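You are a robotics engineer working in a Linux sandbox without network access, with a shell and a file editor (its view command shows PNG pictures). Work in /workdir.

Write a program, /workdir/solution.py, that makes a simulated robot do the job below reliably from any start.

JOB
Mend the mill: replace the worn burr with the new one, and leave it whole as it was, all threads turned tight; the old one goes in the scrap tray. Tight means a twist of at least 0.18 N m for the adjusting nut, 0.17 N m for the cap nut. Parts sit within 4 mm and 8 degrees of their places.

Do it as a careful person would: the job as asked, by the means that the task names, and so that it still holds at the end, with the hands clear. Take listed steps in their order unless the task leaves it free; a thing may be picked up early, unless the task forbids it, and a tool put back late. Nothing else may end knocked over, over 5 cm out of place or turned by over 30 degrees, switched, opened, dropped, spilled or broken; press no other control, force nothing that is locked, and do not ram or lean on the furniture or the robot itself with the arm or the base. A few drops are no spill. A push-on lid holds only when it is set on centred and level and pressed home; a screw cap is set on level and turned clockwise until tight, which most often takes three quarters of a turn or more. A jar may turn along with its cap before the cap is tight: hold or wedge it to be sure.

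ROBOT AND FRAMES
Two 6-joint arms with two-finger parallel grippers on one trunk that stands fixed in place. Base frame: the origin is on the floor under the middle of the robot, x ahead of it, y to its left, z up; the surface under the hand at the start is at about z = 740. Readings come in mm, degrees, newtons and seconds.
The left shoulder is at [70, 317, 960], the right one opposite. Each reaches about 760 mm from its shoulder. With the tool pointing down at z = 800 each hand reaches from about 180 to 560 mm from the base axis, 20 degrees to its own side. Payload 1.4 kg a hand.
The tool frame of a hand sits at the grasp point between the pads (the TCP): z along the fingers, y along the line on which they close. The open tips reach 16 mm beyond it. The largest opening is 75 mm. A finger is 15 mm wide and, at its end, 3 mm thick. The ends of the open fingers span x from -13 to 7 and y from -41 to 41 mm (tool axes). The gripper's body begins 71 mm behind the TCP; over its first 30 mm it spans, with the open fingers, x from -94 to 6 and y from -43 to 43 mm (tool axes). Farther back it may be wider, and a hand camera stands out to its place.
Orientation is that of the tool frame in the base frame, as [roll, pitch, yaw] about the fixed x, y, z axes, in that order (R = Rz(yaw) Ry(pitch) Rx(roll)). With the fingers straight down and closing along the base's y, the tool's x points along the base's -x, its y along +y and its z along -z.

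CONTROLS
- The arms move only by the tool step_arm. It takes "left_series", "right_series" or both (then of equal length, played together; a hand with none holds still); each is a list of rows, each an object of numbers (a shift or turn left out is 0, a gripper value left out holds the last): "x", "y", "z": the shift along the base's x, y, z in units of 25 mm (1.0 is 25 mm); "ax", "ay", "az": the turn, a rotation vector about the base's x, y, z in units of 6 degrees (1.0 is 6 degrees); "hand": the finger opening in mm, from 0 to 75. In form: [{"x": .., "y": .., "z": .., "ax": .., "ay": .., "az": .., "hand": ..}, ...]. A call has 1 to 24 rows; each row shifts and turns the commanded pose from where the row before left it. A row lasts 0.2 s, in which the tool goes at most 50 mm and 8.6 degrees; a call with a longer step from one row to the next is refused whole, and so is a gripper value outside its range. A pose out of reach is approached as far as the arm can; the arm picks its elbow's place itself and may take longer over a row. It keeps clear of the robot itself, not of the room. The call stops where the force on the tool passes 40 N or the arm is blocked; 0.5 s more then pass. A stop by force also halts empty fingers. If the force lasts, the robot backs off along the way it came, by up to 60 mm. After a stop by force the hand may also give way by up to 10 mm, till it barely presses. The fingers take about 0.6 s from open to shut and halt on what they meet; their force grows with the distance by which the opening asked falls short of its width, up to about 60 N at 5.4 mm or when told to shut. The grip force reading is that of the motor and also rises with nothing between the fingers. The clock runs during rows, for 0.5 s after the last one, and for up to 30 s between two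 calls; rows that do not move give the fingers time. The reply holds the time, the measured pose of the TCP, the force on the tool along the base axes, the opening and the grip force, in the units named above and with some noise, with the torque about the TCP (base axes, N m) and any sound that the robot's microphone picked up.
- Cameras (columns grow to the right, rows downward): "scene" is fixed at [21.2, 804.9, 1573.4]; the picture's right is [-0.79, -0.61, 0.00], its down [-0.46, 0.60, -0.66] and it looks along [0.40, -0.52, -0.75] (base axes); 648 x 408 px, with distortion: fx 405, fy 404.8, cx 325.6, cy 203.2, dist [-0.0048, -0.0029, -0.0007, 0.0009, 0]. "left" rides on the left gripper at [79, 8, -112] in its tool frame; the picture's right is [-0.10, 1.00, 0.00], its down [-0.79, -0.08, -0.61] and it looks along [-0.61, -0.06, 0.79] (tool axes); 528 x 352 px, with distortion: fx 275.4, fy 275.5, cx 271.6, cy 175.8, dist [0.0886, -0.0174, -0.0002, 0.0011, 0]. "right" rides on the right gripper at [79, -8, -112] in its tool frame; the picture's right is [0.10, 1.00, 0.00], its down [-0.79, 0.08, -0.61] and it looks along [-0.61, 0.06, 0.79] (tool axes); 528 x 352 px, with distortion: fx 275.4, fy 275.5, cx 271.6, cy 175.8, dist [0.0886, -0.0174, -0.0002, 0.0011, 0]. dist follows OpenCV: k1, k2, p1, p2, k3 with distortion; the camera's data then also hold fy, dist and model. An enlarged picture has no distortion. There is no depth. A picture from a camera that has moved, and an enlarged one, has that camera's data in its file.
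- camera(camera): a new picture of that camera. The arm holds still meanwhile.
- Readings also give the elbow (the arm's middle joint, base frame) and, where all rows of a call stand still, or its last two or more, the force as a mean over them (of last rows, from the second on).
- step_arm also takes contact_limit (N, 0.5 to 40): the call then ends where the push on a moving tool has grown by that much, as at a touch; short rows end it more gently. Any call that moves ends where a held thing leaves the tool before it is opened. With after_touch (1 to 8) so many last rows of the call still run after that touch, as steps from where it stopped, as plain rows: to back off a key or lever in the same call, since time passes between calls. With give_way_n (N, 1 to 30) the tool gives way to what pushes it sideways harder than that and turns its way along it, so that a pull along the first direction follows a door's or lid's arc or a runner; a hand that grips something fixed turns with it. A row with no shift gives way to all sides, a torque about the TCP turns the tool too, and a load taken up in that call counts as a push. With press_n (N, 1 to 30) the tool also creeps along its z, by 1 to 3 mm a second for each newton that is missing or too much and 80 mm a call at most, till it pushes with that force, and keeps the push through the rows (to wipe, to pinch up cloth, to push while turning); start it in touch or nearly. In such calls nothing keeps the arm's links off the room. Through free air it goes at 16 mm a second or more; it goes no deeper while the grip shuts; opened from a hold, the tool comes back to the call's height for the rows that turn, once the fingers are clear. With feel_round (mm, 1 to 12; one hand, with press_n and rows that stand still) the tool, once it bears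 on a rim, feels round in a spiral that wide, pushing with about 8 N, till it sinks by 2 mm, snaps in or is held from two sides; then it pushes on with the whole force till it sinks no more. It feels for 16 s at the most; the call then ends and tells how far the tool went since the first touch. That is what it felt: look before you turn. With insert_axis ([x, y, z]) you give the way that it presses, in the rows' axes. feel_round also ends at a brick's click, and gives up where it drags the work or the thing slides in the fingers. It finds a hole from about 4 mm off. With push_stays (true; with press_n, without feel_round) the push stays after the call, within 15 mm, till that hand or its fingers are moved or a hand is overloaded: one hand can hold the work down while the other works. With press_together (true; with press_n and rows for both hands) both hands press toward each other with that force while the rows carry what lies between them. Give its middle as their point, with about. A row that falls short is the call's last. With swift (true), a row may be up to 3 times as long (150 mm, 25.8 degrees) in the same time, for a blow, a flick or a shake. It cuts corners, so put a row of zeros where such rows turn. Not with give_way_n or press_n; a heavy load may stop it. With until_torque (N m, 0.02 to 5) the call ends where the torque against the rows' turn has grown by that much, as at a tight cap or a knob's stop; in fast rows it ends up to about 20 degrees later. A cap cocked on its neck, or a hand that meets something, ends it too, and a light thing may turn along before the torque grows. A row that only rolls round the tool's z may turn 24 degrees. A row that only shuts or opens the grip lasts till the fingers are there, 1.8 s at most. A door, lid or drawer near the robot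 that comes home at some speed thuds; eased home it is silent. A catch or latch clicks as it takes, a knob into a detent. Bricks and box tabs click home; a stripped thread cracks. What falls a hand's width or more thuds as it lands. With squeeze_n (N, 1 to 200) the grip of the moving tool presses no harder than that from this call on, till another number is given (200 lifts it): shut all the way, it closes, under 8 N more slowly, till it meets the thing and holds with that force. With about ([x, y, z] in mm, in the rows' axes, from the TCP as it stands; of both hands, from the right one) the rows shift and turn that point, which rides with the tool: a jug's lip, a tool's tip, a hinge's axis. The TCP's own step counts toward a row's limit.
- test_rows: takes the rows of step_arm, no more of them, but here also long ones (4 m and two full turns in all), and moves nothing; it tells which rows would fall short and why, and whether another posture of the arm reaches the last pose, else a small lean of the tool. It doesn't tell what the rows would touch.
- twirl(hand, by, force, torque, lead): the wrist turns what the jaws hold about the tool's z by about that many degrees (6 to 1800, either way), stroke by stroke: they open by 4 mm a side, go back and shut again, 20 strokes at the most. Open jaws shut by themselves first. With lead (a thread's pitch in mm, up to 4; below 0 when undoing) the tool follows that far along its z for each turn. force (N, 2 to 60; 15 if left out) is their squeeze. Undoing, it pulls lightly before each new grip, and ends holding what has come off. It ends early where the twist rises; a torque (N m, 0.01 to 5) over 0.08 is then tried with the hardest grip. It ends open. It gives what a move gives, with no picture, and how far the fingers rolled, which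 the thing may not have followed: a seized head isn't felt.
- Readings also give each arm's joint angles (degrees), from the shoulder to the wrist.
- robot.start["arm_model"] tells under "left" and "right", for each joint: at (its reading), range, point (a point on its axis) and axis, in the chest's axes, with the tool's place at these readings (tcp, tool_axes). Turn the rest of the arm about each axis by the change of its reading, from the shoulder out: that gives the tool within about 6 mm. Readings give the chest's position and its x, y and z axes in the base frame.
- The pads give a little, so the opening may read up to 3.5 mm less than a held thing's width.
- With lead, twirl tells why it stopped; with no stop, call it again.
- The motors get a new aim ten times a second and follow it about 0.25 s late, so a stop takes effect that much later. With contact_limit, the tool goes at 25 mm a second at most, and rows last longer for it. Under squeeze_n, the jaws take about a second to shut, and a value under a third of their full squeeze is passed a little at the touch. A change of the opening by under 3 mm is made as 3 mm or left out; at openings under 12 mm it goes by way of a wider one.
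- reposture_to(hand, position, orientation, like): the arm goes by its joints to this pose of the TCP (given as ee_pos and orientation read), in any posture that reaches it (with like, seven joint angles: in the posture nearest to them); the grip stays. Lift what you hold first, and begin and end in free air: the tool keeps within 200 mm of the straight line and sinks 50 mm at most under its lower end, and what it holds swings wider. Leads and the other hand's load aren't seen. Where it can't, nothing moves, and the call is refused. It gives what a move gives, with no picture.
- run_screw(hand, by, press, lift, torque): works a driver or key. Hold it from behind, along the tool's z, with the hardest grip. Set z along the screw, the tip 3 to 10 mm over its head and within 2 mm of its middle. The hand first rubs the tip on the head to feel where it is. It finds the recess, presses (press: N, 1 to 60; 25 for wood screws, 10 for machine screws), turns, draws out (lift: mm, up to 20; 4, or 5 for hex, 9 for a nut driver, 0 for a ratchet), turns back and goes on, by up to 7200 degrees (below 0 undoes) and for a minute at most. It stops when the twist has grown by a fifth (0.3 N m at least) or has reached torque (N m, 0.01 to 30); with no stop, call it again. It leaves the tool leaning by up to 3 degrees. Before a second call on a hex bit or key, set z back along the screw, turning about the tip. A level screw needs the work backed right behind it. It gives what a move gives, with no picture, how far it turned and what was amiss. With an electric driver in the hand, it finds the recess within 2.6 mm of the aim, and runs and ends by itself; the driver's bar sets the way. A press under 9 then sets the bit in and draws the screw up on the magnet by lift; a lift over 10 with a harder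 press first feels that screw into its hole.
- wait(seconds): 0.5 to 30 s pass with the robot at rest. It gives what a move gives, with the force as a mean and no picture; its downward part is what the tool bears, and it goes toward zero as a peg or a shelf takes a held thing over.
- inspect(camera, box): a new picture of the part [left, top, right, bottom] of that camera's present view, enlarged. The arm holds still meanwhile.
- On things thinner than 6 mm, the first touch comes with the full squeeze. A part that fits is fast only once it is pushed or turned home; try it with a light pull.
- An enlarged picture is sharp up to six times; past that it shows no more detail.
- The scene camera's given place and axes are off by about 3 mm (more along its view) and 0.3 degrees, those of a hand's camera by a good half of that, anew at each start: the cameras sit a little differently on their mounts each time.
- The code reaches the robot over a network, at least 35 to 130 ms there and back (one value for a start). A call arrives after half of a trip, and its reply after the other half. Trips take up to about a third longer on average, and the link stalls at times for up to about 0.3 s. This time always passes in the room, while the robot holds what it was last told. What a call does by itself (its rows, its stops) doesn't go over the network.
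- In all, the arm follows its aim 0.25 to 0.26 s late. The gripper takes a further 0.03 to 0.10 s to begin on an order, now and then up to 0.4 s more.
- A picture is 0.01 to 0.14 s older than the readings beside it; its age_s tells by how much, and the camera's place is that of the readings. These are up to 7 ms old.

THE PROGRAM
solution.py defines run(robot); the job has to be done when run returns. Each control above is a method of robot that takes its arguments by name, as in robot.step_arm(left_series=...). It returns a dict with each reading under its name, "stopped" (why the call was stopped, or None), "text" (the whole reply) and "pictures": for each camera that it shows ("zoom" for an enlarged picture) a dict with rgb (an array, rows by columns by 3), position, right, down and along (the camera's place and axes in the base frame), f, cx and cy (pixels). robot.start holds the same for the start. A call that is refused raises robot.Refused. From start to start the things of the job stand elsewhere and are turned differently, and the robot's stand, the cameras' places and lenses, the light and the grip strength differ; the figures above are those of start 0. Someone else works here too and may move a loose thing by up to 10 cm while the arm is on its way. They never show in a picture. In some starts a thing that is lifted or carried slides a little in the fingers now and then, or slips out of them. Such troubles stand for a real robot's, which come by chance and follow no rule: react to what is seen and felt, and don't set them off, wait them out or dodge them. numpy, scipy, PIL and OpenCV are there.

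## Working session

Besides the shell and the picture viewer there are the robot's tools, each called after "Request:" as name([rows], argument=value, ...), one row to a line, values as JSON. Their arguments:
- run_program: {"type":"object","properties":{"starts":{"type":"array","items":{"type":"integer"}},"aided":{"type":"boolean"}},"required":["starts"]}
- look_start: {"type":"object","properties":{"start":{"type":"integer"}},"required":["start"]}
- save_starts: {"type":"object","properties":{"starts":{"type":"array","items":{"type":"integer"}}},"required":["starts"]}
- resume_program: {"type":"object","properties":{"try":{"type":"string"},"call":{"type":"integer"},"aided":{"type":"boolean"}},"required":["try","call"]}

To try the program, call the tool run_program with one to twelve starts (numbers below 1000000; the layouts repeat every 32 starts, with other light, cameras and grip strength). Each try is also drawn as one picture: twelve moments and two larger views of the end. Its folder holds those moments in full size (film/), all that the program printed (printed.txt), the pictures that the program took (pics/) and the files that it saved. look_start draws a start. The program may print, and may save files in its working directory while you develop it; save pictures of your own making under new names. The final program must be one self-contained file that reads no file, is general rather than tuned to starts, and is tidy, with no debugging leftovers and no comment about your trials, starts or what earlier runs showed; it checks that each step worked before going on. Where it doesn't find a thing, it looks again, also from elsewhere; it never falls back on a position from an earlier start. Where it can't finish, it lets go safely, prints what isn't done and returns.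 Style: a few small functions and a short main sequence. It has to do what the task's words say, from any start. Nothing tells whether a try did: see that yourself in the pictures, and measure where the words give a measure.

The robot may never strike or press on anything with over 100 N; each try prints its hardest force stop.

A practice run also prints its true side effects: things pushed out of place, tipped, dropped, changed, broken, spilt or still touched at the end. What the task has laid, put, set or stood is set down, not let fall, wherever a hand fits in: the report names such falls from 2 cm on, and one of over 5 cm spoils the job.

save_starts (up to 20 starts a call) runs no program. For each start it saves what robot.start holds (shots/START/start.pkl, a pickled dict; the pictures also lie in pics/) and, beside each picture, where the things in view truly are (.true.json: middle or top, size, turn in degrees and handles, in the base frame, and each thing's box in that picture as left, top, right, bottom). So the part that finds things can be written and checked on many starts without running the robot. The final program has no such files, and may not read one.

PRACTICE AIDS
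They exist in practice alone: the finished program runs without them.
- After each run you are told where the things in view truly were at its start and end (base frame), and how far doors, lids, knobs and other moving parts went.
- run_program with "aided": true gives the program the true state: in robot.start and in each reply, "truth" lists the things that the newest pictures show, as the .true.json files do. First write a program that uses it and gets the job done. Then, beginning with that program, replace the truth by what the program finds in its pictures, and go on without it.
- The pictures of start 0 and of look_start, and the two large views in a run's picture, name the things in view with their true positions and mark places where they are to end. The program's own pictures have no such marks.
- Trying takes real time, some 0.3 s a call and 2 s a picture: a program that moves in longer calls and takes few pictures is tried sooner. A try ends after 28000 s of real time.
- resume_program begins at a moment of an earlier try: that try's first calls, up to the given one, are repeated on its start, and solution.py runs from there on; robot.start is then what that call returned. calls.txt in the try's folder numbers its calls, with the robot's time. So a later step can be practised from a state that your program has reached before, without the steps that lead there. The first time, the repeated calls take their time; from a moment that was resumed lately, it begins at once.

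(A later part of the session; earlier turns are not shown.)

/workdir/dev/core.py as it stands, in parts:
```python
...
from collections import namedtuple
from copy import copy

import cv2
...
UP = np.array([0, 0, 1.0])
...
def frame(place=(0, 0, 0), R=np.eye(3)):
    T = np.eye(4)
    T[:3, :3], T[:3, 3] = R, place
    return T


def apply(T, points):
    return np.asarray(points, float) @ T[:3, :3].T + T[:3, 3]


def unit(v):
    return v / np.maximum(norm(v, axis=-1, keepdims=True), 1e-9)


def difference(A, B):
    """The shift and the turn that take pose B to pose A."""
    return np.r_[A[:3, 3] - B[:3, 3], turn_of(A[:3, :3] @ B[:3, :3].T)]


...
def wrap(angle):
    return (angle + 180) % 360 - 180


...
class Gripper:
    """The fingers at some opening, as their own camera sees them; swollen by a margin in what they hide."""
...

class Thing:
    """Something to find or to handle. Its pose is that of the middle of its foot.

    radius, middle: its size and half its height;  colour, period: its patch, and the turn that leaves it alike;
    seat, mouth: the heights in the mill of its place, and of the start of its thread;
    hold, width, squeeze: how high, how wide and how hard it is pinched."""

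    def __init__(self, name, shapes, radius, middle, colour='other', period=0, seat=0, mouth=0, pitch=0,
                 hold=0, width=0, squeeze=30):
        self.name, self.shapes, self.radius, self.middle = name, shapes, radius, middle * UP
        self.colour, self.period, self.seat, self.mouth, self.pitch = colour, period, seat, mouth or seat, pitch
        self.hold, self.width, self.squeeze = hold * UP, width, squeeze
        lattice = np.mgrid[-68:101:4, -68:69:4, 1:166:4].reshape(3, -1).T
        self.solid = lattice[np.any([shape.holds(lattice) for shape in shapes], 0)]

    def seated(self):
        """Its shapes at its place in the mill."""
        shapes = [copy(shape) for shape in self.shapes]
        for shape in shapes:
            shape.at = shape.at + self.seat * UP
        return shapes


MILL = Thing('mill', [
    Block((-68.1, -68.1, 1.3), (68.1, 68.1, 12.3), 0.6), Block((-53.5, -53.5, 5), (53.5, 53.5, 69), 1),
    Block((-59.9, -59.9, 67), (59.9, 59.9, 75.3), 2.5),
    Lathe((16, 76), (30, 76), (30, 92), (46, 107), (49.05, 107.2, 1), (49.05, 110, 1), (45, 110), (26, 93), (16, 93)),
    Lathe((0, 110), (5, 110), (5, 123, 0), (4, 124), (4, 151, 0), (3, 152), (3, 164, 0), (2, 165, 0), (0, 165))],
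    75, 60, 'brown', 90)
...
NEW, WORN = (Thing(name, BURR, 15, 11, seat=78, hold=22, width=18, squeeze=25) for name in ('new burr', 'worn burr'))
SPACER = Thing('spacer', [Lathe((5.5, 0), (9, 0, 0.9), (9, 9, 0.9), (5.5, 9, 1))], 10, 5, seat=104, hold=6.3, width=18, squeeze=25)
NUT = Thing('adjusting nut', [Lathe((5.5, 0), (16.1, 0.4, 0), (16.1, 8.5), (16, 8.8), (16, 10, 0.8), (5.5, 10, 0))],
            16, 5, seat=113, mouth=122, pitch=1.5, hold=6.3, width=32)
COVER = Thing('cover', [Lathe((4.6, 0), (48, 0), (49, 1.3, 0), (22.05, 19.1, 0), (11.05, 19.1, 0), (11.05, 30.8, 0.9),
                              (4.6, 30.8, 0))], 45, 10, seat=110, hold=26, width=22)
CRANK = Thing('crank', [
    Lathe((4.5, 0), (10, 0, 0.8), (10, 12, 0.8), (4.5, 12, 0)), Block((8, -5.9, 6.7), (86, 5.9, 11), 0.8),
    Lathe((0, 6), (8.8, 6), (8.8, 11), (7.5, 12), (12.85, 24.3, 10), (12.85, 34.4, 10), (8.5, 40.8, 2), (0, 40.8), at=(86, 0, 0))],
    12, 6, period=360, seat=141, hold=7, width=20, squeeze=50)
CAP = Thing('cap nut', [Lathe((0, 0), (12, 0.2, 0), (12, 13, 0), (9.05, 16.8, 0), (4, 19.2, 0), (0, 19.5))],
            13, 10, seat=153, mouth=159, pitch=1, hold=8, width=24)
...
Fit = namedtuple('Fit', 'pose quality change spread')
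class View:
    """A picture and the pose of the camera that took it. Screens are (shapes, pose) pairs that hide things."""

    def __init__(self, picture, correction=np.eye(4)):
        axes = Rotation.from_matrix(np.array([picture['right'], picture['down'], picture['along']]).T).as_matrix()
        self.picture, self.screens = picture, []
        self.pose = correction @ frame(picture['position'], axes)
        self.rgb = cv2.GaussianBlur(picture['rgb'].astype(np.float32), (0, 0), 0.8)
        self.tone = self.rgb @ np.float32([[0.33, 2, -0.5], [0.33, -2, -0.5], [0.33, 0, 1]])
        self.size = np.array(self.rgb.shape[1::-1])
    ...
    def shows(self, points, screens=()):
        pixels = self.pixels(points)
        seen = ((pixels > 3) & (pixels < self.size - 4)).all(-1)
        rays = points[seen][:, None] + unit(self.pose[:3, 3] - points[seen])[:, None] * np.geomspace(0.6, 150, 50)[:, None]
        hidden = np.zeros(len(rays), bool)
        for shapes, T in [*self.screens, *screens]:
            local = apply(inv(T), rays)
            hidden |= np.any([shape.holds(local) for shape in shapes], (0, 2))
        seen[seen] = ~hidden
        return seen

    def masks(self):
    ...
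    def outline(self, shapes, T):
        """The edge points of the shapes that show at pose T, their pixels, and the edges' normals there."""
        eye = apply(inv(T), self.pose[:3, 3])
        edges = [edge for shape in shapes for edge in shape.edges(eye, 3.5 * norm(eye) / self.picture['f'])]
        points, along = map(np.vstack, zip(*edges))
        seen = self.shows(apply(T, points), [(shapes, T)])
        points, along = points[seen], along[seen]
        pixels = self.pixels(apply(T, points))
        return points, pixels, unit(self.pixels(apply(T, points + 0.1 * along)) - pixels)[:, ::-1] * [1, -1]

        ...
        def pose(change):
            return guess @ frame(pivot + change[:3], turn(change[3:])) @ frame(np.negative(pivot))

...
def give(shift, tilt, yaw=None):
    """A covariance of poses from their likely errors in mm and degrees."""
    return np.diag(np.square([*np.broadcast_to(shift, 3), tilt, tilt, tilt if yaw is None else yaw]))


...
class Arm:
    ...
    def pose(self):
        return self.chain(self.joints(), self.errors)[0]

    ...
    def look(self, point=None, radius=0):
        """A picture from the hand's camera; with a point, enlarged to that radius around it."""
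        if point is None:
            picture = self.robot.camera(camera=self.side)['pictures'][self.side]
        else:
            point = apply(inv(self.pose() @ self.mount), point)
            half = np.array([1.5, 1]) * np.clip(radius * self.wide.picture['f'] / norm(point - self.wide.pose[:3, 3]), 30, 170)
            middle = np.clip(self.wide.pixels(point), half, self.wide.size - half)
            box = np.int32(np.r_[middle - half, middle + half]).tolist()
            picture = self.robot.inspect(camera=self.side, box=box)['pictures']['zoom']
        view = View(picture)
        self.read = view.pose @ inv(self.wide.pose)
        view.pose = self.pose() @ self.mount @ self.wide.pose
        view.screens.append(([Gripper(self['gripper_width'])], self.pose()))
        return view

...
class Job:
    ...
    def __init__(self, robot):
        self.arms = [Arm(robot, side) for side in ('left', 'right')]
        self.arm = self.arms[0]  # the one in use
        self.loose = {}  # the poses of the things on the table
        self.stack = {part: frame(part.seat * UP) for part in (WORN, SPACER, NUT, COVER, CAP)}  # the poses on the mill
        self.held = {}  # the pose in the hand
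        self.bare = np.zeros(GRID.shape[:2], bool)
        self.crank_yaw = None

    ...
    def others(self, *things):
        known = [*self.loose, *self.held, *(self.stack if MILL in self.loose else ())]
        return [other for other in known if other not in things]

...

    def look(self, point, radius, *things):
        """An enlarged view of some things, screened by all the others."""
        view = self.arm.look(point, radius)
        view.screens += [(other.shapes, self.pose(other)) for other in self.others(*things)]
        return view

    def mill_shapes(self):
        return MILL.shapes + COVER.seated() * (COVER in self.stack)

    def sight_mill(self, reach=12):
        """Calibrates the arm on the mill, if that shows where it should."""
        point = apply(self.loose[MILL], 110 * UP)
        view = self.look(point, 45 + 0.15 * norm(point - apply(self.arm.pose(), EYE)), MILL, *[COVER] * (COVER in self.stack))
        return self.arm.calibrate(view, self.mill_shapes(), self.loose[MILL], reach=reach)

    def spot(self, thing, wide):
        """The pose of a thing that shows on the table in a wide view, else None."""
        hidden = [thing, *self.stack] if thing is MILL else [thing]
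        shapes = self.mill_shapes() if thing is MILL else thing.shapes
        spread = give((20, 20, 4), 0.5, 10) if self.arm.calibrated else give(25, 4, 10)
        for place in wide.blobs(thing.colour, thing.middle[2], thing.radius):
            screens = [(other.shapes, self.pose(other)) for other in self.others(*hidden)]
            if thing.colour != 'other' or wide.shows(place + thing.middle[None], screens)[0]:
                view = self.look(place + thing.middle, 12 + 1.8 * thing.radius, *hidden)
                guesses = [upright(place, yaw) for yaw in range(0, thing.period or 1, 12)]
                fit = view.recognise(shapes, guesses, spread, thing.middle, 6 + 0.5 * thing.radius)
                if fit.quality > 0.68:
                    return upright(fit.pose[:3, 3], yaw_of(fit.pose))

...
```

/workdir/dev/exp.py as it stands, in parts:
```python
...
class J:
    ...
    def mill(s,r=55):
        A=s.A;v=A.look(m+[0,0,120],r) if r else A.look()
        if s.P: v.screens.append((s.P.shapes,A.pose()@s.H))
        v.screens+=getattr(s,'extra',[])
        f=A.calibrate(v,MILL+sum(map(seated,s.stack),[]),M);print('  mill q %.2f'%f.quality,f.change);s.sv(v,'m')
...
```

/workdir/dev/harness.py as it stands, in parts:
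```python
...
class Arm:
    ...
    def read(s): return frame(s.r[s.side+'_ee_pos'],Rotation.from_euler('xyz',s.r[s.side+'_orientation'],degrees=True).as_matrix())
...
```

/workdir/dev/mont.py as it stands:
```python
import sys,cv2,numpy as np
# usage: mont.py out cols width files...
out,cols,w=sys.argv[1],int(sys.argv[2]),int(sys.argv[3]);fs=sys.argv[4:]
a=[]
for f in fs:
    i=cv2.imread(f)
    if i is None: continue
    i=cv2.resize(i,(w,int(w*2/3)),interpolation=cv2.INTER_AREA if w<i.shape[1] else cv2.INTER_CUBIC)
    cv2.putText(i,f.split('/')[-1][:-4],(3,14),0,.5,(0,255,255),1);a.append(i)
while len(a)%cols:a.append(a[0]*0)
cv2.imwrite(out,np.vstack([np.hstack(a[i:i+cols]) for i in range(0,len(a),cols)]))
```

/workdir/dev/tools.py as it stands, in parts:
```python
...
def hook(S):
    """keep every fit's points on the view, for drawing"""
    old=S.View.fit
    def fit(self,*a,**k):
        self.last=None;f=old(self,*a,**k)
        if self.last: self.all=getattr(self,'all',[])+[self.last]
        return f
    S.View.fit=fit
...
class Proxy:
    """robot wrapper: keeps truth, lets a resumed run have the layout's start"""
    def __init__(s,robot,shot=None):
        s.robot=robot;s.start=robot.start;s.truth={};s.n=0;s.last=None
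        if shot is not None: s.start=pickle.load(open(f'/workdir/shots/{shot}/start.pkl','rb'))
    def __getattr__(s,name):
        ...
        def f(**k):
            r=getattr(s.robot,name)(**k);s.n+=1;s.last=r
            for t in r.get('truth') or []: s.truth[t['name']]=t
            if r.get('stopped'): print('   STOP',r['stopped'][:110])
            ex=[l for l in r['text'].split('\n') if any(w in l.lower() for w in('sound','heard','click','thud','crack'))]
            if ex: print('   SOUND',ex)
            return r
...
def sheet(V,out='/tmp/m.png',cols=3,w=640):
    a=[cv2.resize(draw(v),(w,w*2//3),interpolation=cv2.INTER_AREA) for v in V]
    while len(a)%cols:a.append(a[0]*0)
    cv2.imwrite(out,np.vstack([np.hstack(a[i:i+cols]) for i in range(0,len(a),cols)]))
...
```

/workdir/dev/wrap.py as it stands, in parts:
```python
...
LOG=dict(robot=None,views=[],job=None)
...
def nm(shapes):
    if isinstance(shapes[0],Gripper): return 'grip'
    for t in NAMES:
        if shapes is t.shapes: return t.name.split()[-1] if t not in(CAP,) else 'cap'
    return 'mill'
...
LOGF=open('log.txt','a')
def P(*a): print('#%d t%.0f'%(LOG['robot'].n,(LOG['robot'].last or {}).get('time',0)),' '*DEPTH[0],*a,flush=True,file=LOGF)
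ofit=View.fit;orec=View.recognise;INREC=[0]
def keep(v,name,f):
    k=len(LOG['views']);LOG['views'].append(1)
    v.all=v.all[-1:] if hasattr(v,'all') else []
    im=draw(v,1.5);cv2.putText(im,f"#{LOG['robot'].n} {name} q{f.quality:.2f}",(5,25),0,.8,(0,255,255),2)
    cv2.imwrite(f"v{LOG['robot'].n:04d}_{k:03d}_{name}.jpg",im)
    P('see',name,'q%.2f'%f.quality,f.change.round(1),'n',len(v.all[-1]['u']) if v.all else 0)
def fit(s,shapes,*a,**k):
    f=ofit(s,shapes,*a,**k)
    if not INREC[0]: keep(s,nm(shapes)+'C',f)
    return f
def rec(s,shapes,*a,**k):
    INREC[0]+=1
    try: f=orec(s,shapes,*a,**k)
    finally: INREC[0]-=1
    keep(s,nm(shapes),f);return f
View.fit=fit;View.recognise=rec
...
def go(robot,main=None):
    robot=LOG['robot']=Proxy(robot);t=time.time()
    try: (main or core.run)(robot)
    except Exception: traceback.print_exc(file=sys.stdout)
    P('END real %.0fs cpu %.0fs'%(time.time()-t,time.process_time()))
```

View /tmp/m.png

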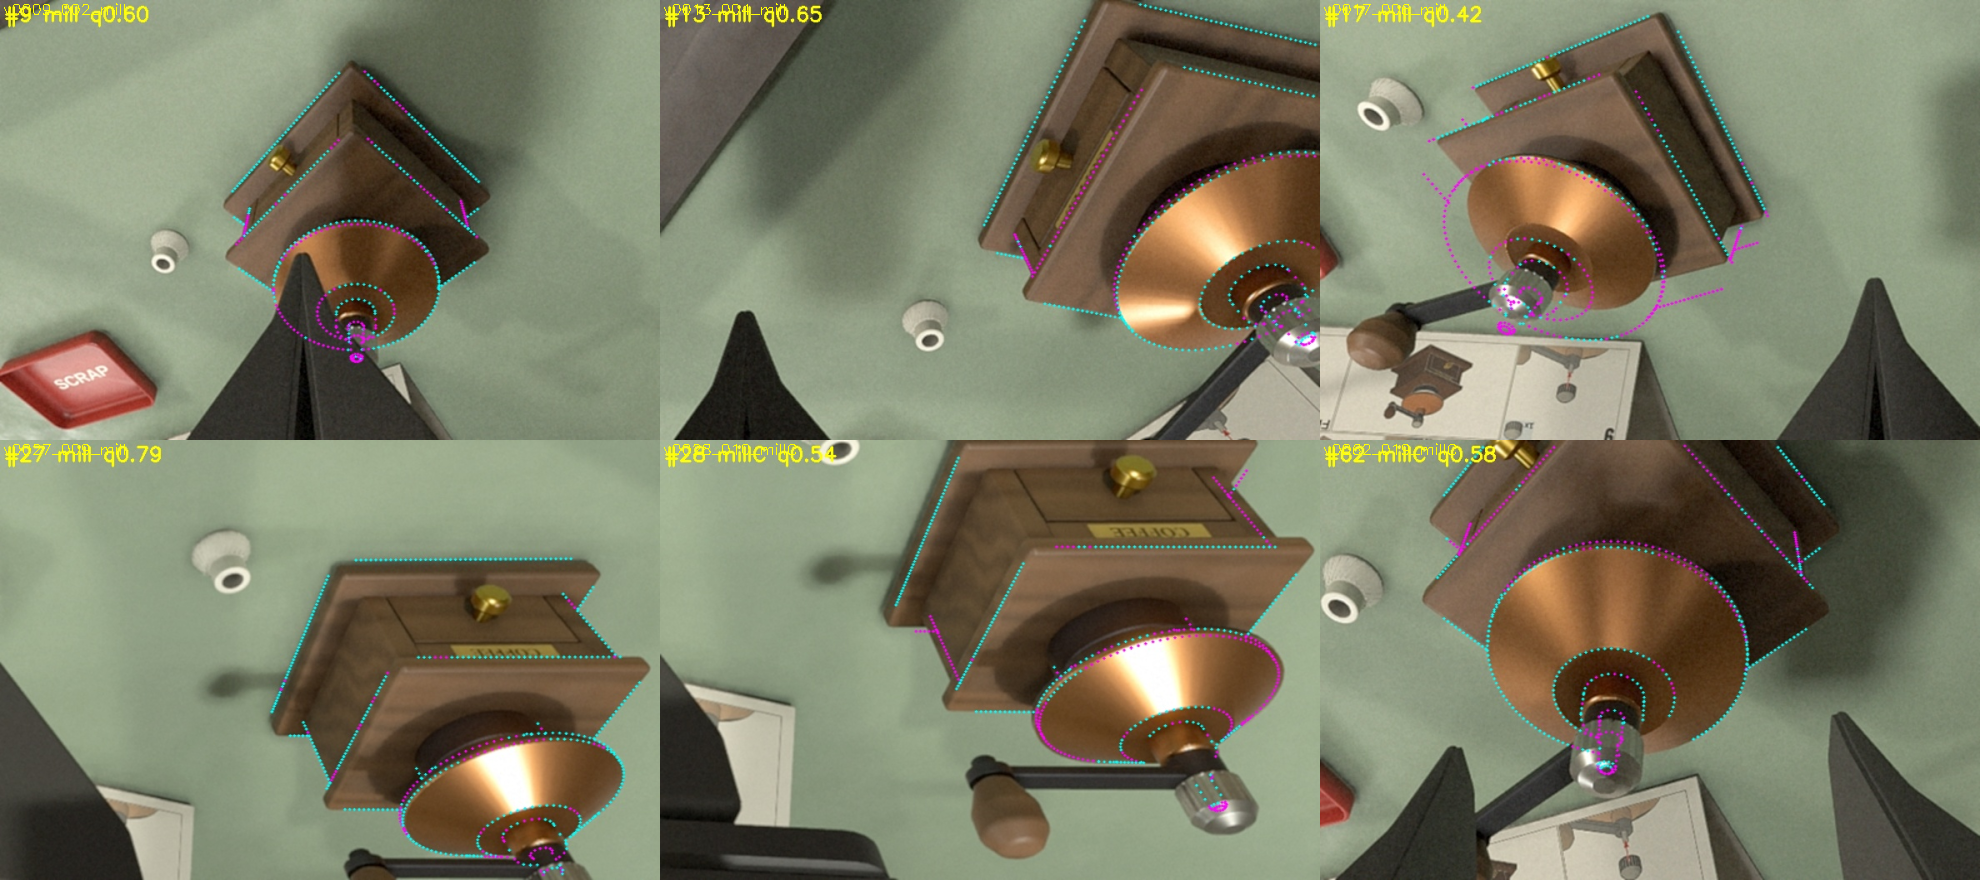

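```bash
cd /workdir; python3 - <<'E'
s=open('dev/core.py').read()
def rep(a,b,n=1):
    global s
    assert s.count(a)==n,(a,s.count(a))
    s=s.replace(a,b)
rep('''class Thing:
''','''class Placed:
    """Shapes at a pose. Unless shown, they only hide what lies behind them."""

    def __init__(self, shapes, pose, shown=False):
        self.shapes, self.pose, self.shown = shapes, pose, shown

    def holds(self, points):
        local = apply(inv(self.pose), points)
        return np.any([shape.holds(local) for shape in self.shapes], 0)

    def edges(self, eye, gap):
        for shape in self.shapes if self.shown else ():
            for points, along in shape.edges(apply(inv(self.pose), eye), gap):
                yield apply(self.pose, points), along @ self.pose[:3, :3].T


class Thing:
''')
rep('''
    def seated(self):
        """Its shapes at its place in the mill."""
        shapes = [copy(shape) for shape in self.shapes]
        for shape in shapes:
            shape.at = shape.at + self.seat * UP
        return shapes
''','')
rep('from copy import copy\n','')
rep('''    """A picture and the pose of the camera that took it. Screens are (shapes, pose) pairs that hide things."""''','''    """A picture and the pose of the camera that took it. Its screens are placed shapes that hide things."""''')
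rep('''        rays = points[seen][:, None] + unit(self.pose[:3, 3] - points[seen])[:, None] * np.geomspace(0.6, 150, 50)[:, None]
        hidden = np.zeros(len(rays), bool)
        for shapes, T in [*self.screens, *screens]:
            local = apply(inv(T), rays)
            hidden |= np.any([shape.holds(local) for shape in shapes], (0, 2))
        seen[seen] = ~hidden
        return seen
''','''        sight = (self.pose[:3, 3] - points[seen])[:, None]
        length = norm(sight, axis=-1, keepdims=True)
        steps = np.concatenate([np.geomspace(0.6, 150, 44)[:, None] / length, 1 - np.arange(90, 160, 4)[:, None] / length], 1)
        rays = points[seen][:, None] + sight * np.clip(steps, 0.6 / length, 1)
        seen[seen] = ~Placed([*self.screens, *screens], np.eye(4)).holds(rays).any(-1)
        return seen
''')
rep("seen = self.shows(apply(T, points), [(shapes, T)])","seen = self.shows(apply(T, points), [Placed(shapes, T)])")
rep("view.screens.append(([Gripper(self['gripper_width'])], self.pose()))","view.screens.append(Placed([Gripper(self['gripper_width'])], self.pose()))")
rep("view.screens += [(other.shapes, self.pose(other)) for other in self.others(*things)]","view.screens += self.screens(*things)")
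rep('''    def look(self, point, radius, *things):''','''    def screens(self, *things):
        return [Placed(other.shapes, self.pose(other)) for other in self.others(*things)]

    def look(self, point, radius, *things):''')
rep("return MILL.shapes + COVER.seated() * (COVER in self.stack)","return MILL.shapes + [Placed(part.shapes, pose, part is COVER) for part, pose in self.stack.items()]")
rep("MILL, *[COVER] * (COVER in self.stack))","MILL, *self.stack)")
rep('''            screens = [(other.shapes, self.pose(other)) for other in self.others(*hidden)]
            if thing.colour != 'other' or wide.shows(place + thing.middle[None], screens)[0]:''','''            if thing.colour != 'other' or wide.shows(place + thing.middle[None], self.screens(thing))[0]:''')
rep("for part in (WORN, SPACER, NUT, COVER, CAP)}","for part in (WORN, SPACER, NUT, COVER, CRANK, CAP)}")
open('dev/core.py','w').write(s)
w=open('dev/wrap.py').read()
w=w.replace("    if not INREC[0]: keep(s,nm(shapes)+'C',f)\n","    if not INREC[0]: keep(s,nm(shapes)+'C',f);dump('fit',s,shapes,a,k,f)\n")
w=w.replace("    keep(s,nm(shapes),f);return f","    keep(s,nm(shapes),f);dump('recognise',s,shapes,a,k,f);return f")
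w=w.replace("def fit(s,shapes","def dump(kind,v,shapes,a,k,f):\n    pickle.dump((kind,nm(shapes),LOG['robot'].n,v.picture,v.pose,v.screens,shapes,a,k,tuple(f),dict(LOG['robot'].truth)),FITF);FITF.flush()\nFITF=open('fits.pkl','ab')\ndef fit(s,shapes")
w=w.replace("(LOG['robot'].last or {}).get('time',0)","LOG['robot'].t")
open('dev/wrap.py','w').write(w)
t=open('dev/tools.py').read()
t=t.replace("s.n=0;s.last=None","s.n=0;s.last=None;s.t=0;s.out=sys.stdout").replace("s.n+=1;s.last=r","s.n+=name!='test_rows';s.last=r;s.t=r.get('time',s.t)")
t=t.replace("print('   STOP',r['stopped'][:110])","print('   STOP',r['stopped'][:110],file=s.out)").replace("print('   SOUND',ex)","print('   SOUND',ex,file=s.out)")
open('dev/tools.py','w').write(t)
w=open('dev/wrap.py').read().replace("robot=LOG['robot']=Proxy(robot);t=time.time()","robot=LOG['robot']=Proxy(robot);robot.out=LOGF;t=time.time()")
open('dev/wrap.py','w').write(w)
E
head -20 runs/026_start14/calls.txt | cut -c1-200; du -sh runs
```

```text
1 1.3 s step_arm
2 3.3 s step_arm
3 4.2 s step_arm
4 5.4 s step_arm
5 7.5 s step_arm
6 8.3 s step_arm
7 11.0 s step_arm
8 11.1 s camera
9 11.3 s inspect
10 13.7 s inspect
11 17.8 s step_arm
12 17.9 s camera
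13 18.1 s inspect
14 20.1 s inspect
15 24.8 s step_arm
16 25.0 s camera
17 25.2 s inspect
18 27.2 s inspect
19 30.5 s step_arm
20 30.6 s camera
1.1G	runs
```

Request:
run_program(starts=[14,0,3,9,12,16], aided=true)

```text
start 14: the program ran to its end; ended at 56 s after 46 calls; force stops 0; side effects: none; picture: runs/027_start14/film.png
truly, at the start (base frame, mm): coffee mill middle [427.0, 182.0, 822.0], turned -64.0 degrees; grounds drawer middle [412.0, 175.0, 772.0], turned -64.0 degrees; burr middle [417.0, 31.0, 753.0], turned -149.0 degrees; copper hopper cover middle [427.0, 182.0, 865.0], turned -64.0 degrees; crank handle middle [446.0, 142.0, 901.0], turned -64.0 degrees; cap nut middle [427.0, 182.0, 903.0], turned -64.0 degrees; scrap top [524.0, -142.0, 744.0], turned 93.0 degrees; scrap tray middle [524.0, -142.0, 751.0], turned 93.0 degrees; leaflet middle [731.0, -34.0, 873.0], turned -83.0 degrees
truly, at the end (base frame, mm): coffee mill middle [427.0, 182.0, 822.0], turned -64.0 degrees; grounds drawer middle [412.0, 175.0, 772.0], turned -64.0 degrees; burr middle [417.0, 31.0, 753.0], turned -149.0 degrees; copper hopper cover middle [427.0, 182.0, 865.0], turned -64.0 degrees; crank handle middle [446.0, 142.0, 901.0], turned -64.0 degrees; cap nut middle [427.0, 182.0, 903.0], turned -64.0 degrees; scrap top [524.0, -142.0, 744.0], turned 93.0 degrees
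RES mill [14.63 10.07] -2.0 crank 0.2 burr [ 5.33 -4.05 -7.73] scrap [  8.73   8.58 -10.1 ]

start 0: the program ran to its end; ended at 47 s after 48 calls; force stops 0; side effects: none; picture: runs/027_start0/film.png
truly, at the start (base frame, mm): coffee mill middle [532.0, 335.0, 822.0], turned -116.0 degrees; grounds drawer middle [518.0, 341.0, 772.0], turned -116.0 degrees; burr middle [497.0, 75.0, 753.0], turned -159.0 degrees; copper hopper cover middle [532.0, 335.0, 865.0], turned -116.0 degrees; crank handle middle [513.0, 294.0, 901.0], turned -116.0 degrees; cap nut middle [532.0, 335.0, 903.0], turned -116.0 degrees; scrap top [540.0, -60.0, 744.0], turned -90.0 degrees; scrap tray middle [540.0, -60.0, 751.0], turned -90.0 degrees
truly, at the end (base frame, mm): coffee mill middle [532.0, 335.0, 822.0], turned -116.0 degrees; grounds drawer middle [518.0, 341.0, 772.0], turned -116.0 degrees; burr middle [497.0, 75.0, 753.0], turned -159.0 degrees; copper hopper cover middle [532.0, 335.0, 865.0], turned -116.0 degrees; crank handle middle [513.0, 294.0, 901.0], turned -116.0 degrees; cap nut middle [532.0, 335.0, 903.0], turned -116.0 degrees; scrap top [540.0, -60.0, 744.0], turned -90.0 degrees; leaflet middle [829.0, 252.0, 873.0], turned -87.0 degrees; scrap tray middle [540.0, -60.0, 751.0], turned -90.0 degrees
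RES mill [ 11.26 -21.23] -5.0 crank -0.6 burr [ 0.64 -3.37 -4.77] scrap [ 1.43 -8.82 -5.28]

start 3: the program ran to its end; ended at 59 s after 54 calls; force stops 0; side effects: none; picture: runs/027_start3/film.png
truly, at the start (base frame, mm): coffee mill middle [463.0, 99.0, 822.0], turned -86.0 degrees; grounds drawer middle [447.0, 98.0, 772.0], turned -86.0 degrees; burr middle [651.0, 38.0, 753.0], turned 40.0 degrees; copper hopper cover middle [463.0, 99.0, 865.0], turned -86.0 degrees; crank handle middle [465.0, 55.0, 901.0], turned -86.0 degrees; cap nut middle [463.0, 99.0, 903.0], turned -86.0 degrees; scrap top [590.0, -110.0, 744.0], turned -90.0 degrees; scrap tray middle [590.0, -110.0, 751.0], turned -90.0 degrees; leaflet middle [837.0, 285.0, 873.0], turned -88.0 degrees
truly, at the end (base frame, mm): coffee mill middle [463.0, 99.0, 822.0], turned -86.0 degrees; grounds drawer middle [447.0, 98.0, 772.0], turned -86.0 degrees; burr middle [651.0, 38.0, 753.0], turned 40.0 degrees; copper hopper cover middle [463.0, 99.0, 865.0], turned -86.0 degrees; crank handle middle [465.0, 55.0, 901.0], turned -86.0 degrees; cap nut middle [463.0, 99.0, 903.0], turned -86.0 degrees; scrap top [590.0, -110.0, 744.0], turned -90.0 degrees; scrap tray middle [590.0, -110.0, 751.0], turned -90.0 degrees
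RES mill [-12.2   -2.26] 1.8 crank -0.2 burr [-0.28  0.84 -1.78] scrap [ -5.85   1.14 -13.96]

start 9: the program ran to its end; ended at 49 s after 51 calls; force stops 0; side effects: none; picture: runs/027_start9/film.png
truly, at the start (base frame, mm): coffee mill middle [340.0, -66.0, 822.0], turned -114.0 degrees; grounds drawer middle [325.0, -59.0, 772.0], turned -114.0 degrees; burr middle [454.0, -131.0, 753.0], turned 11.0 degrees; copper hopper cover middle [340.0, -66.0, 865.0], turned -114.0 degrees; crank handle middle [321.0, -106.0, 901.0], turned -114.0 degrees; cap nut middle [340.0, -66.0, 903.0], turned -114.0 degrees; scrap top [233.0, -389.0, 744.0], turned -135.0 degrees; scrap tray middle [233.0, -389.0, 751.0], turned -135.0 degrees; leaflet middle [667.0, -253.0, 873.0], turned -127.0 degrees
truly, at the end (base frame, mm): coffee mill middle [340.0, -66.0, 822.0], turned -114.0 degrees; grounds drawer middle [325.0, -59.0, 772.0], turned -114.0 degrees; burr middle [454.0, -131.0, 753.0], turned 11.0 degrees; copper hopper cover middle [340.0, -66.0, 865.0], turned -114.0 degrees; crank handle middle [321.0, -106.0, 901.0], turned -114.0 degrees; cap nut middle [340.0, -66.0, 903.0], turned -114.0 degrees; scrap tray middle [233.0, -389.0, 751.0], turned -135.0 degrees; leaflet middle [667.0, -253.0, 873.0], turned -127.0 degrees
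RES mill [11.29 -5.91] -0.5 crank 0.4 burr [ 7.54  5.36 -7.08] scrap [  4.07 -10.8   -2.08]

start 12: the program ran to its end; ended at 43 s after 47 calls; force stops 0; side effects: none; picture: runs/027_start12/film.png
truly, at the start (base frame, mm): coffee mill middle [487.0, 140.0, 822.0], turned -169.0 degrees; grounds drawer middle [484.0, 156.0, 772.0], turned -169.0 degrees; burr middle [620.0, 86.0, 753.0], turned -86.0 degrees; copper hopper cover middle [487.0, 140.0, 865.0], turned -169.0 degrees; crank handle middle [443.0, 132.0, 901.0], turned -169.0 degrees; cap nut middle [487.0, 140.0, 903.0], turned -169.0 degrees; scrap top [590.0, -110.0, 744.0], turned -90.0 degrees; scrap tray middle [590.0, -110.0, 751.0], turned -90.0 degrees; leaflet middle [838.0, 229.0, 873.0], turned -77.0 degrees
truly, at the end (base frame, mm): coffee mill middle [487.0, 140.0, 822.0], turned -169.0 degrees; burr middle [620.0, 86.0, 753.0], turned -86.0 degrees; copper hopper cover middle [487.0, 140.0, 865.0], turned -169.0 degrees; crank handle middle [443.0, 132.0, 901.0], turned -169.0 degrees; cap nut middle [487.0, 140.0, 903.0], turned -169.0 degrees; scrap top [590.0, -110.0, 744.0], turned -90.0 degrees
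Traceback (most recent call last):
  File "/workdir/dev/wrap.py", line 59, in go
    try: (main or core.run)(robot)
         ~~~~~~~~~~~~~~~~~~^^^^^^^
  File "solution.py", line 4, in main
    j=Job(robot);j.survey()
                 ~~~~~~~~^^
  File "/workdir/dev/wrap.py", line 48, in f
    try: r=old(s,*a,**k)
           ~~~^^^^^^^^^^
  File "/workdir/dev/core.py", line 677, in survey
    arm.go(arm.lookout(*lookout))
    ~~~~~~^^^^^^^^^^^^^^^^^^^^^^^
  File "/workdir/dev/core.py", line 465, in go
    rows = self.rows(between(now, pose, int(max(shift / speed, angle / 7)) + 1))
  File "/workdir/dev/core.py", line 454, in rows
    raise Setback(f'the {self.side} arm cannot reach {pose[:3, 3].round()}')
core.Setback: the right arm cannot reach [  74. -403. 1013.]

start 16: the program ran to its end; ended at 55 s after 50 calls; force stops 0; side effects: none; picture: runs/027_start16/film.png
truly, at the start (base frame, mm): coffee mill middle [399.0, 109.0, 822.0], turned -148.0 degrees; grounds drawer middle [390.0, 123.0, 772.0], turned -148.0 degrees; burr middle [221.0, 36.0, 753.0], turned -25.0 degrees; copper hopper cover middle [399.0, 109.0, 865.0], turned -148.0 degrees; crank handle middle [361.0, 86.0, 901.0], turned -148.0 degrees; cap nut middle [399.0, 109.0, 903.0], turned -148.0 degrees; scrap top [440.0, -110.0, 744.0], turned -90.0 degrees; scrap tray middle [440.0, -110.0, 751.0], turned -90.0 degrees; leaflet middle [694.0, 295.0, 873.0], turned -96.0 degrees
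truly, at the end (base frame, mm): coffee mill middle [399.0, 109.0, 822.0], turned -148.0 degrees; grounds drawer middle [390.0, 123.0, 772.0], turned -148.0 degrees; burr middle [221.0, 36.0, 753.0], turned -25.0 degrees; copper hopper cover middle [399.0, 109.0, 865.0], turned -148.0 degrees; crank handle middle [361.0, 86.0, 901.0], turned -148.0 degrees; cap nut middle [399.0, 109.0, 903.0], turned -148.0 degrees; scrap tray middle [440.0, -110.0, 751.0], turned -90.0 degrees; leaflet middle [694.0, 295.0, 873.0], turned -96.0 degrees
RES mill [8.85 3.7 ] 0.5 crank -0.3 burr [ 0.21 -3.43 -2.35] scrap [  9.47 -10.99 -10.69]
```

```bash
cd /workdir/runs; for s in 14 0 3 9 12 16; do echo "== $s"; grep -E "see|bear|find" 027_start$s/log.txt | grep -v grip | awk '{printf "%s %s %s %s | ", $1,$3,$4,$5}' | sed 's/see //g'; echo; done; cat 027_start12/log.txt; ls 027_start12/*.jpg | wc -l; df -h /workdir | tail -1
```

```text
== 14
#7 get_bearings   | #9 mill q0.72 | #10 millC q0.57 | #11 get_bearings   | #13 mill q0.70 | #14 millC q0.65 | #15 millC q0.65 | #17 burr q0.81 | #18 tray q0.73 | #20 millC q0.64 | #23 millC q1.00 | #28 get_bearings   | #30 mill q0.52 | #31 get_bearings   | #33 mill q0.57 | #34 get_bearings   | #36 mill q0.55 | #37 get_bearings   | #45 millC q0.66 | #46 crank q0.93 | 
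== 0
#7 get_bearings   | #9 mill q0.72 | #10 millC q0.77 | #11 millC q0.77 | #13 burr q0.80 | #14 tray q1.00 | #16 millC q0.00 | #19 millC q0.54 | #22 millC q0.59 | #27 get_bearings   | #29 mill q0.81 | #30 millC q0.51 | #31 get_bearings   | #33 get_bearings   | #35 get_bearings   | #43 millC q0.39 | #47 millC q0.61 | #48 crank q0.96 | 
== 3
#7 get_bearings   | #9 mill q0.67 | #10 mill q0.39 | #11 mill q0.48 | #12 get_bearings   | #14 mill q0.73 | #15 millC q0.73 | #16 millC q0.72 | #18 burr q0.32 | #19 burr q0.25 | #20 burr q0.17 | #21 tray q0.87 | #23 millC q0.78 | #25 burr q0.96 | #27 millC q0.00 | #32 get_bearings   | #34 mill q0.74 | #35 millC q0.75 | #36 millC q0.75 | #39 millC q0.61 | #42 millC q0.00 | #45 millC q0.00 | #53 millC q0.77 | #54 crank q0.97 | 
== 9
#7 get_bearings   | #9 mill q0.83 | #10 millC q0.84 | #11 millC q0.85 | #13 burr q0.35 | #15 millC q0.73 | #17 burr q0.19 | #18 burr q0.18 | #19 tray q0.99 | #21 millC q0.00 | #23 burr q0.18 | #25 millC q0.00 | #27 burr q0.11 | #31 get_bearings   | #33 mill q0.80 | #34 millC q0.74 | #35 millC q0.78 | #37 burr q0.83 | #39 millC q0.71 | #42 millC q0.80 | #45 millC q0.00 | #50 millC q0.74 | #51 crank q0.91 | 
== 12
#7 get_bearings   | #9 mill q0.75 | #10 millC q0.74 | #11 millC q0.74 | #13 burr q0.17 | #14 burr q0.19 | #15 tray q0.74 | #17 millC q0.44 | #19 burr q0.29 | #20 burr q0.17 | #21 burr q0.20 | #22 burr q0.40 | #24 millC q0.52 | #26 burr q0.32 | #27 burr q0.30 | #28 burr q0.24 | #29 burr q0.16 | #31 millC q0.00 | #33 burr q0.15 | #37 get_bearings   | #39 mill q0.72 | #40 millC q0.60 | #41 get_bearings   | #43 mill q0.00 | #44 get_bearings   | #46 mill q0.74 | #47 millC q0.44 | 
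== 16
#7 get_bearings   | #9 mill q0.74 | #10 millC q0.68 | #11 millC q0.66 | #13 burr q0.84 | #14 tray q0.87 | #16 millC q0.66 | #19 millC q0.80 | #22 millC q0.00 | #27 get_bearings   | #29 mill q0.55 | #30 mill q0.00 | #31 get_bearings   | #33 mill q0.81 | #34 millC q0.83 | #35 millC q0.84 | #38 millC q0.00 | #41 millC q0.00 | #49 millC q0.82 | #50 crank q0.97 | 
#0 t0  survey
#0 t0   see gripC q0.98 [ 1.1  1.3 -0.1 -0.   0.  -0. ] n 123
#3 t4   see gripC q1.00 [-0.7 -0.2  0.3  0.   0.   0. ] n 124
#7 t11   get_bearings
#9 t11    see mill q0.75 [ 0.1 -0.  -0.1  0.   0.  -0. ] n 228
#10 t11    see millC q0.74 [ 5.9  3.1  0.6 -1.   2.3  0.2] n 258
#11 t11   see millC q0.74 [ 0.1 -0.2  0.4 -0.   0.  -0. ] n 255
#13 t11   see burr q0.17 [ 3.2 -3.3 -2.5  0.   0.   0. ] n 105
#14 t11   see burr q0.19 [ 0.1  0.  -0.  -0.   0.  -0. ] n 113
#15 t11   see tray q0.74 [-0.1 -0.1 -0.2  0.  -0.   0. ] n 128
#17 t19   see millC q0.44 [-17.7   2.5   1.   -0.6  -0.    0.1] n 448
#19 t19   see burr q0.29 [ 4.7 -0.6 -3.6 -0.  -0.1 -0. ] n 112
#20 t19   see burr q0.17 [ 0.2 -0.1 -0.4 -0.  -0.  -0. ] n 127
#21 t19   see burr q0.20 [-0.6 -0.   1.   0.2  0.1 -0. ] n 148
#22 t19   see burr q0.40 [ 1.7 -0.   0.1 -0.   0.  -0. ] n 20
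#24 t24   see millC q0.52 [ 6.4 12.5 -1.3  0.4 -0.7 -0.2] n 462
#26 t24   see burr q0.32 [ 6.4 -4.5 -5.2  0.   0.   0. ] n 102
#27 t24   see burr q0.30 [ 1.5 -1.2 -1.3 -0.1 -0.  -0. ] n 91
#28 t24   see burr q0.24 [-0.2  0.1  0.2  0.3 -0.1 -0. ] n 132
#29 t24   see burr q0.16 [ 0.3 -0.1 -0.3  0.  -0.   0. ] n 90
#31 t27   see millC q0.00 [0. 0. 0. 0. 0. 0.] n 0
#33 t27   see burr q0.15 [-0.3 -0.   0.2 -0.2 -0.   0. ] n 110
#37 t32   get_bearings
#39 t32    see mill q0.72 [ 0.  0. -0. -0. -0. -0.] n 365
#40 t32    see millC q0.60 [15.2 19.2  4.8  1.  -0.2  1. ] n 394
#41 t38   get_bearings
#43 t38    see mill q0.00 [-0.6  3.7  1.5 -0.4 -0.1  2.3] n 59
#44 t41   get_bearings
#46 t41    see mill q0.74 [ 11.1   5.  -10.7 -10.5  -1.9 -11.3] n 85
#47 t41    see millC q0.44 [-3.3 -9.3 -4.2 -1.   0.   0.3] n 54
#47 t41  END real 67s cpu 16s
25
/dev/vda        252G  2.7G   79G   4% /
```

```bash
cd /workdir/runs; python3 ../dev/mont.py /tmp/m.png 3 660 027_start14/v0010* 027_start14/v0014* 027_start14/v0045* 027_start0/v0019* 027_start0/v0043* 027_start0/v0047* 027_start12/v0017* 027_start12/v0024* 027_start12/v0040*
```

```text
(no output)
```

View /tmp/m.png

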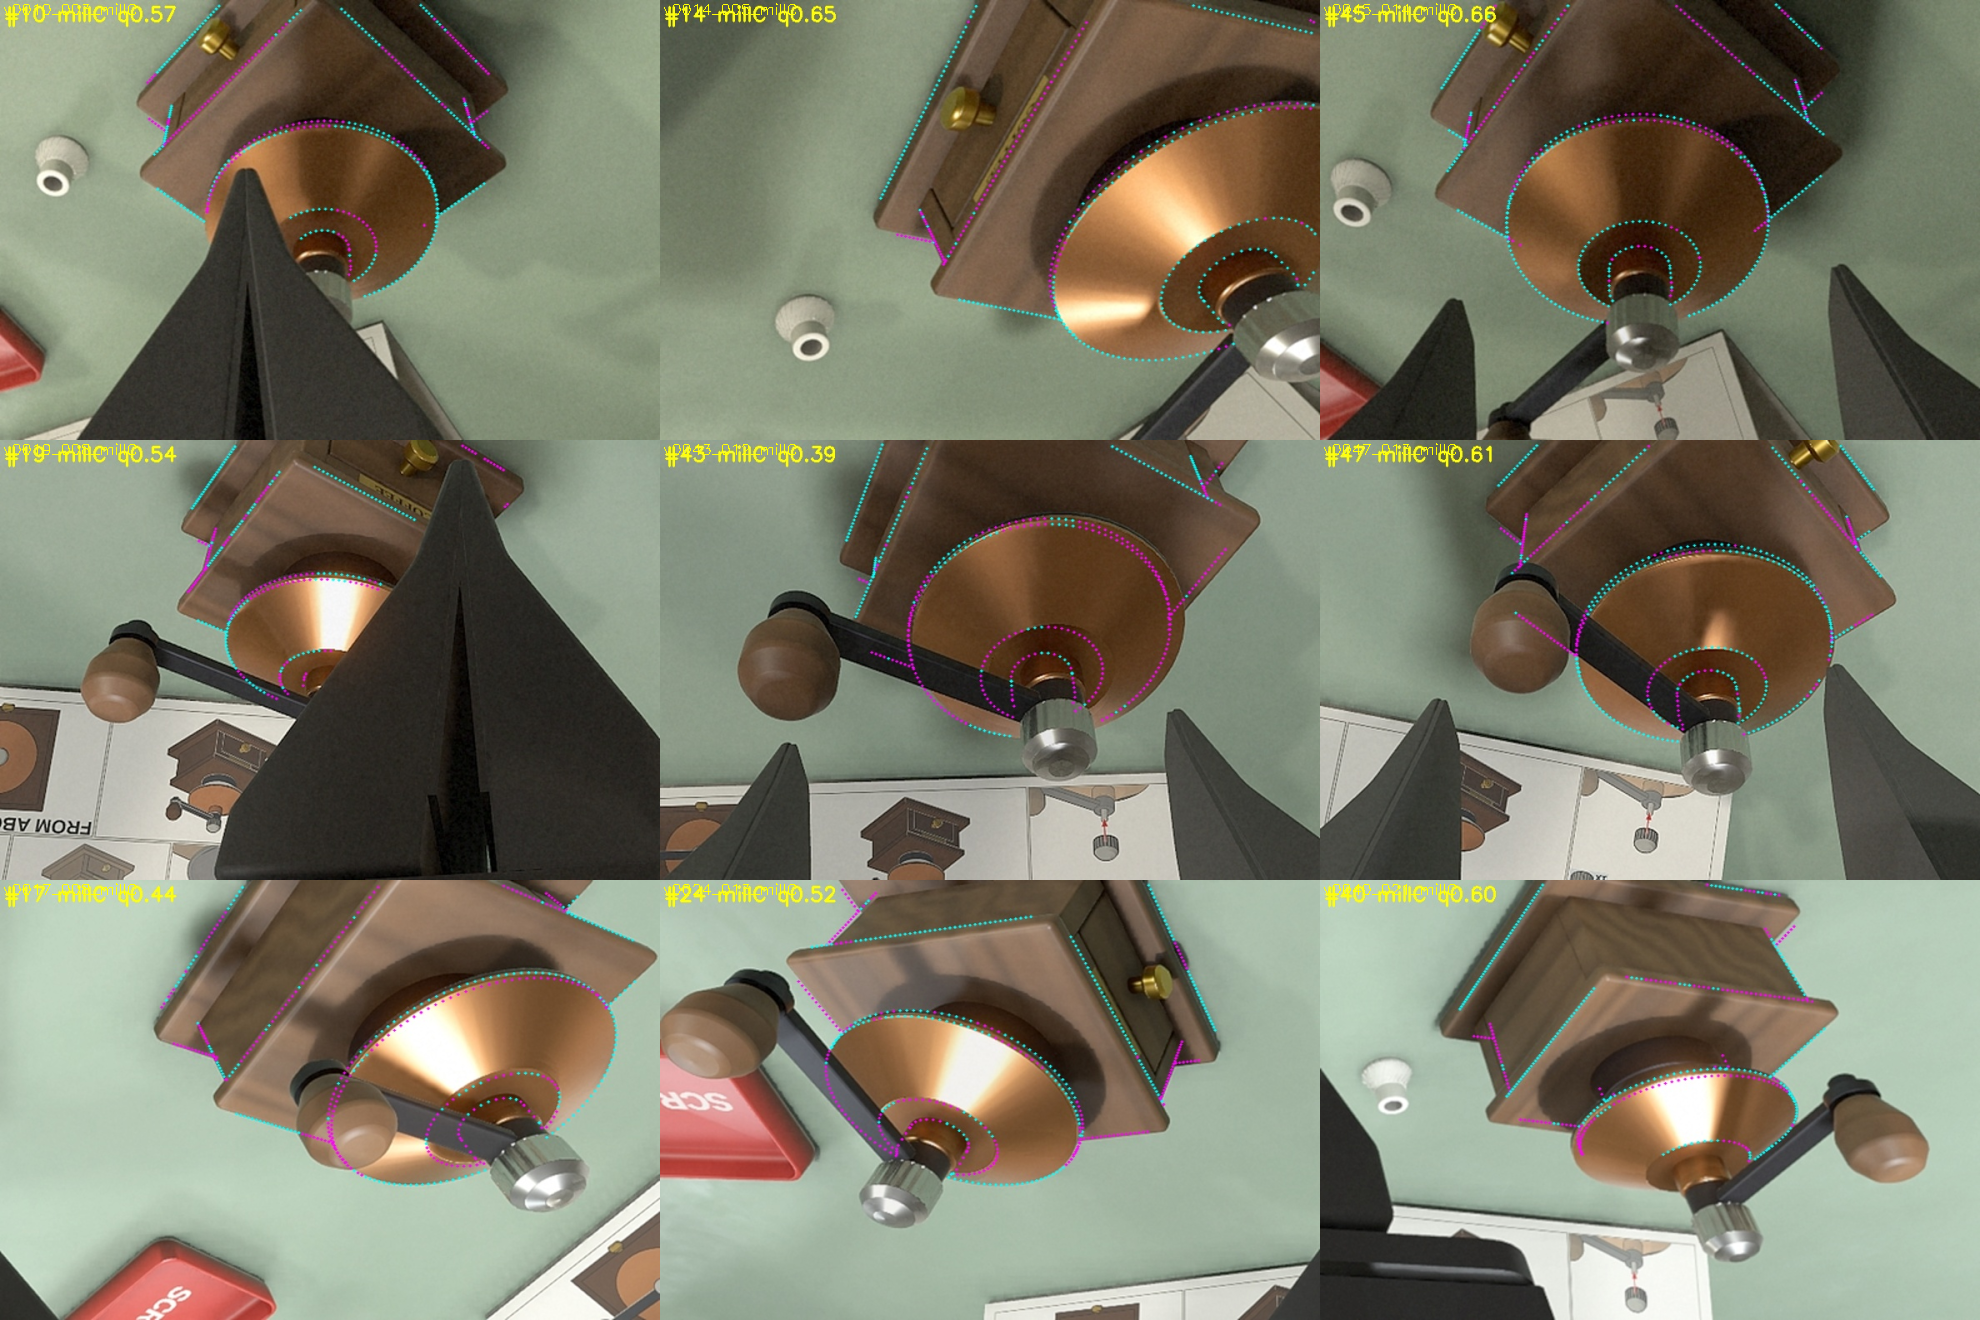

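```bash
cd /workdir; cat > dev/fits.py <<'E'
import sys;sys.path.insert(0,'/workdir/dev')
import core;from core import *;from tools import *;import glob
hook(core)
def load(d):
    f=open(d+'/fits.pkl','rb');o=[]
    while 1:
        try: kind,name,n,pic,pose,scr,shapes,a,k,fit,tr=pickle.load(f)
        except EOFError: return o
        v=View(pic);v.pose=pose;v.screens=scr
        o.append(dict(kind=kind,name=name,n=n,v=v,shapes=shapes,a=a,k=k,fit=Fit(*fit),truth=tr,d=d))
E
cat > /tmp/a.py <<'E'
import sys;sys.path.insert(0,'/workdir/dev')
from fits import *
V=[]
for s in(14,0,12):
  for e in load(f'/workdir/runs/027_start{s}'):
    if e['name']=='mill' and e['kind']=='fit' and e['fit'].quality>0:
        v=e['v'];f=e['fit'];o=[f.quality];T,sp,piv,reach=e['a']
        for i in range(4):
            v.all=[];f=v.fit(e['shapes'],f.pose,give(20,5),piv);o.append(f.quality)
        print(s,e['n'],np.array(o),'prior sd',np.sqrt(np.diag(sp)),'free-fit',difference(f.pose@frame(piv),e['fit'].pose@frame(piv)))
        if (s,e['n']) in((14,10),(14,45),(0,43),(12,17),(12,24),(12,40)):V.append(v)
sheet(V,w=660)
E
python3 /tmp/a.py
```

```text
14 10 [0.57 0.68 0.67 0.68 0.68] prior sd [36.84 37.88 29.23  4.2   4.29  4.25] free-fit [ 2.3  -0.85 -0.88  0.96  1.19  1.28]
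14 14 [0.65 0.63 0.63 0.64 0.64] prior sd [34.01 42.23 28.17  5.06  3.24  4.25] free-fit [-0.25  0.04  0.17 -0.02 -0.1  -0.06]
14 15 [0.65 0.65 0.65 0.65 0.65] prior sd [1.7  2.43 1.92 0.41 0.27 0.42] free-fit [-0.22  0.04  0.25 -0.03 -0.05 -0.13]
14 20 [0.64 0.8  0.8  0.8  0.8 ] prior sd [9.66 8.95 1.83 0.22 0.34 0.34] free-fit [-1.68  1.64  2.45  0.36  0.6   0.76]
14 23 [1. 1. 1. 1. 1.] prior sd [2.55 2.12 1.47 0.21 0.3  0.3 ] free-fit [ 0.95 -0.08  0.8   0.22  0.68  0.12]
14 45 [0.66 0.76 0.76 0.76 0.75] prior sd [1.82 1.89 1.78 0.26 0.26 0.28] free-fit [-0.76  0.58  0.62 -0.31 -0.33 -0.2 ]
0 10 [0.77 0.78 0.77 0.78 0.78] prior sd [37.84 41.2  35.01  5.14  3.11  4.25] free-fit [-0.01 -0.    0.02 -0.    0.01  0.02]
0 11 [0.77 0.76 0.76 0.76 0.76] prior sd [2.05 2.33 2.5  0.4  0.26 0.39] free-fit [ 0.05  0.01 -0.04  0.   -0.01  0.02]
0 19 [0.54 0.72 0.72 0.71 0.72] prior sd [5.73 5.55 2.26 0.28 0.28 0.31] free-fit [ 3.52 -0.56 -3.86 -0.67 -0.77 -1.44]
0 22 [0.59 0.65 0.65 0.65 0.65] prior sd [10.95 10.66  2.07  0.21  0.33  0.31] free-fit [ 5.81 -0.36 -5.04 -0.6  -0.3  -0.8 ]
0 30 [0.51 0.5  0.45 0.47 0.46] prior sd [35.89 59.59 52.96  4.03  4.45  4.25] free-fit [10.48 13.61 -3.9   5.06 -1.11  0.43]
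0 43 [0.39 0.75 0.8  0.8  0.8 ] prior sd [4.98 6.88 4.78 0.33 0.33 0.31] free-fit [-6.62  2.93  7.74  0.3   0.35 -0.1 ]
0 47 [0.61 0.66 0.66 0.67 0.66] prior sd [4.92 6.64 4.42 0.41 0.25 0.31] free-fit [-0.2   0.12  0.24 -0.03 -0.06 -0.13]
12 10 [0.74 0.74 0.75 0.74 0.72] prior sd [38.38 39.16 34.87  3.86  4.61  4.25] free-fit [ 0.05  0.02  0.01 -0.01  0.05 -0.01]
12 11 [0.74 0.74 0.74 0.7  0.69] prior sd [2.1  2.24 2.61 0.31 0.38 0.35] free-fit [-7.25  1.01  4.52 -0.56 -1.99  1.34]
12 17 [0.44 0.55 0.55 0.55 0.55] prior sd [4.86 5.1  2.09 0.31 0.26 0.29] free-fit [ 1.2   0.6  -1.84 -0.7  -1.12  0.46]
12 24 [0.52 0.79 0.79 0.79 0.8 ] prior sd [5.81 6.09 2.13 0.21 0.35 0.29] free-fit [ 0.54 -1.11 -1.25  0.73 -1.15  0.22]
12 40 [0.6  0.59 0.59 0.59 0.59] prior sd [44.59 42.59 44.93  3.03  5.19  4.25] free-fit [ 0.12  0.14 -0.12 -0.01  0.07  0.06]
12 47 [0.44 0.45 0.45 0.47 0.47] prior sd [40.84 68.69 70.42  3.42  4.94  4.25] free-fit [ -7.88 -11.18   3.03  -1.1    9.38   2.95]
```

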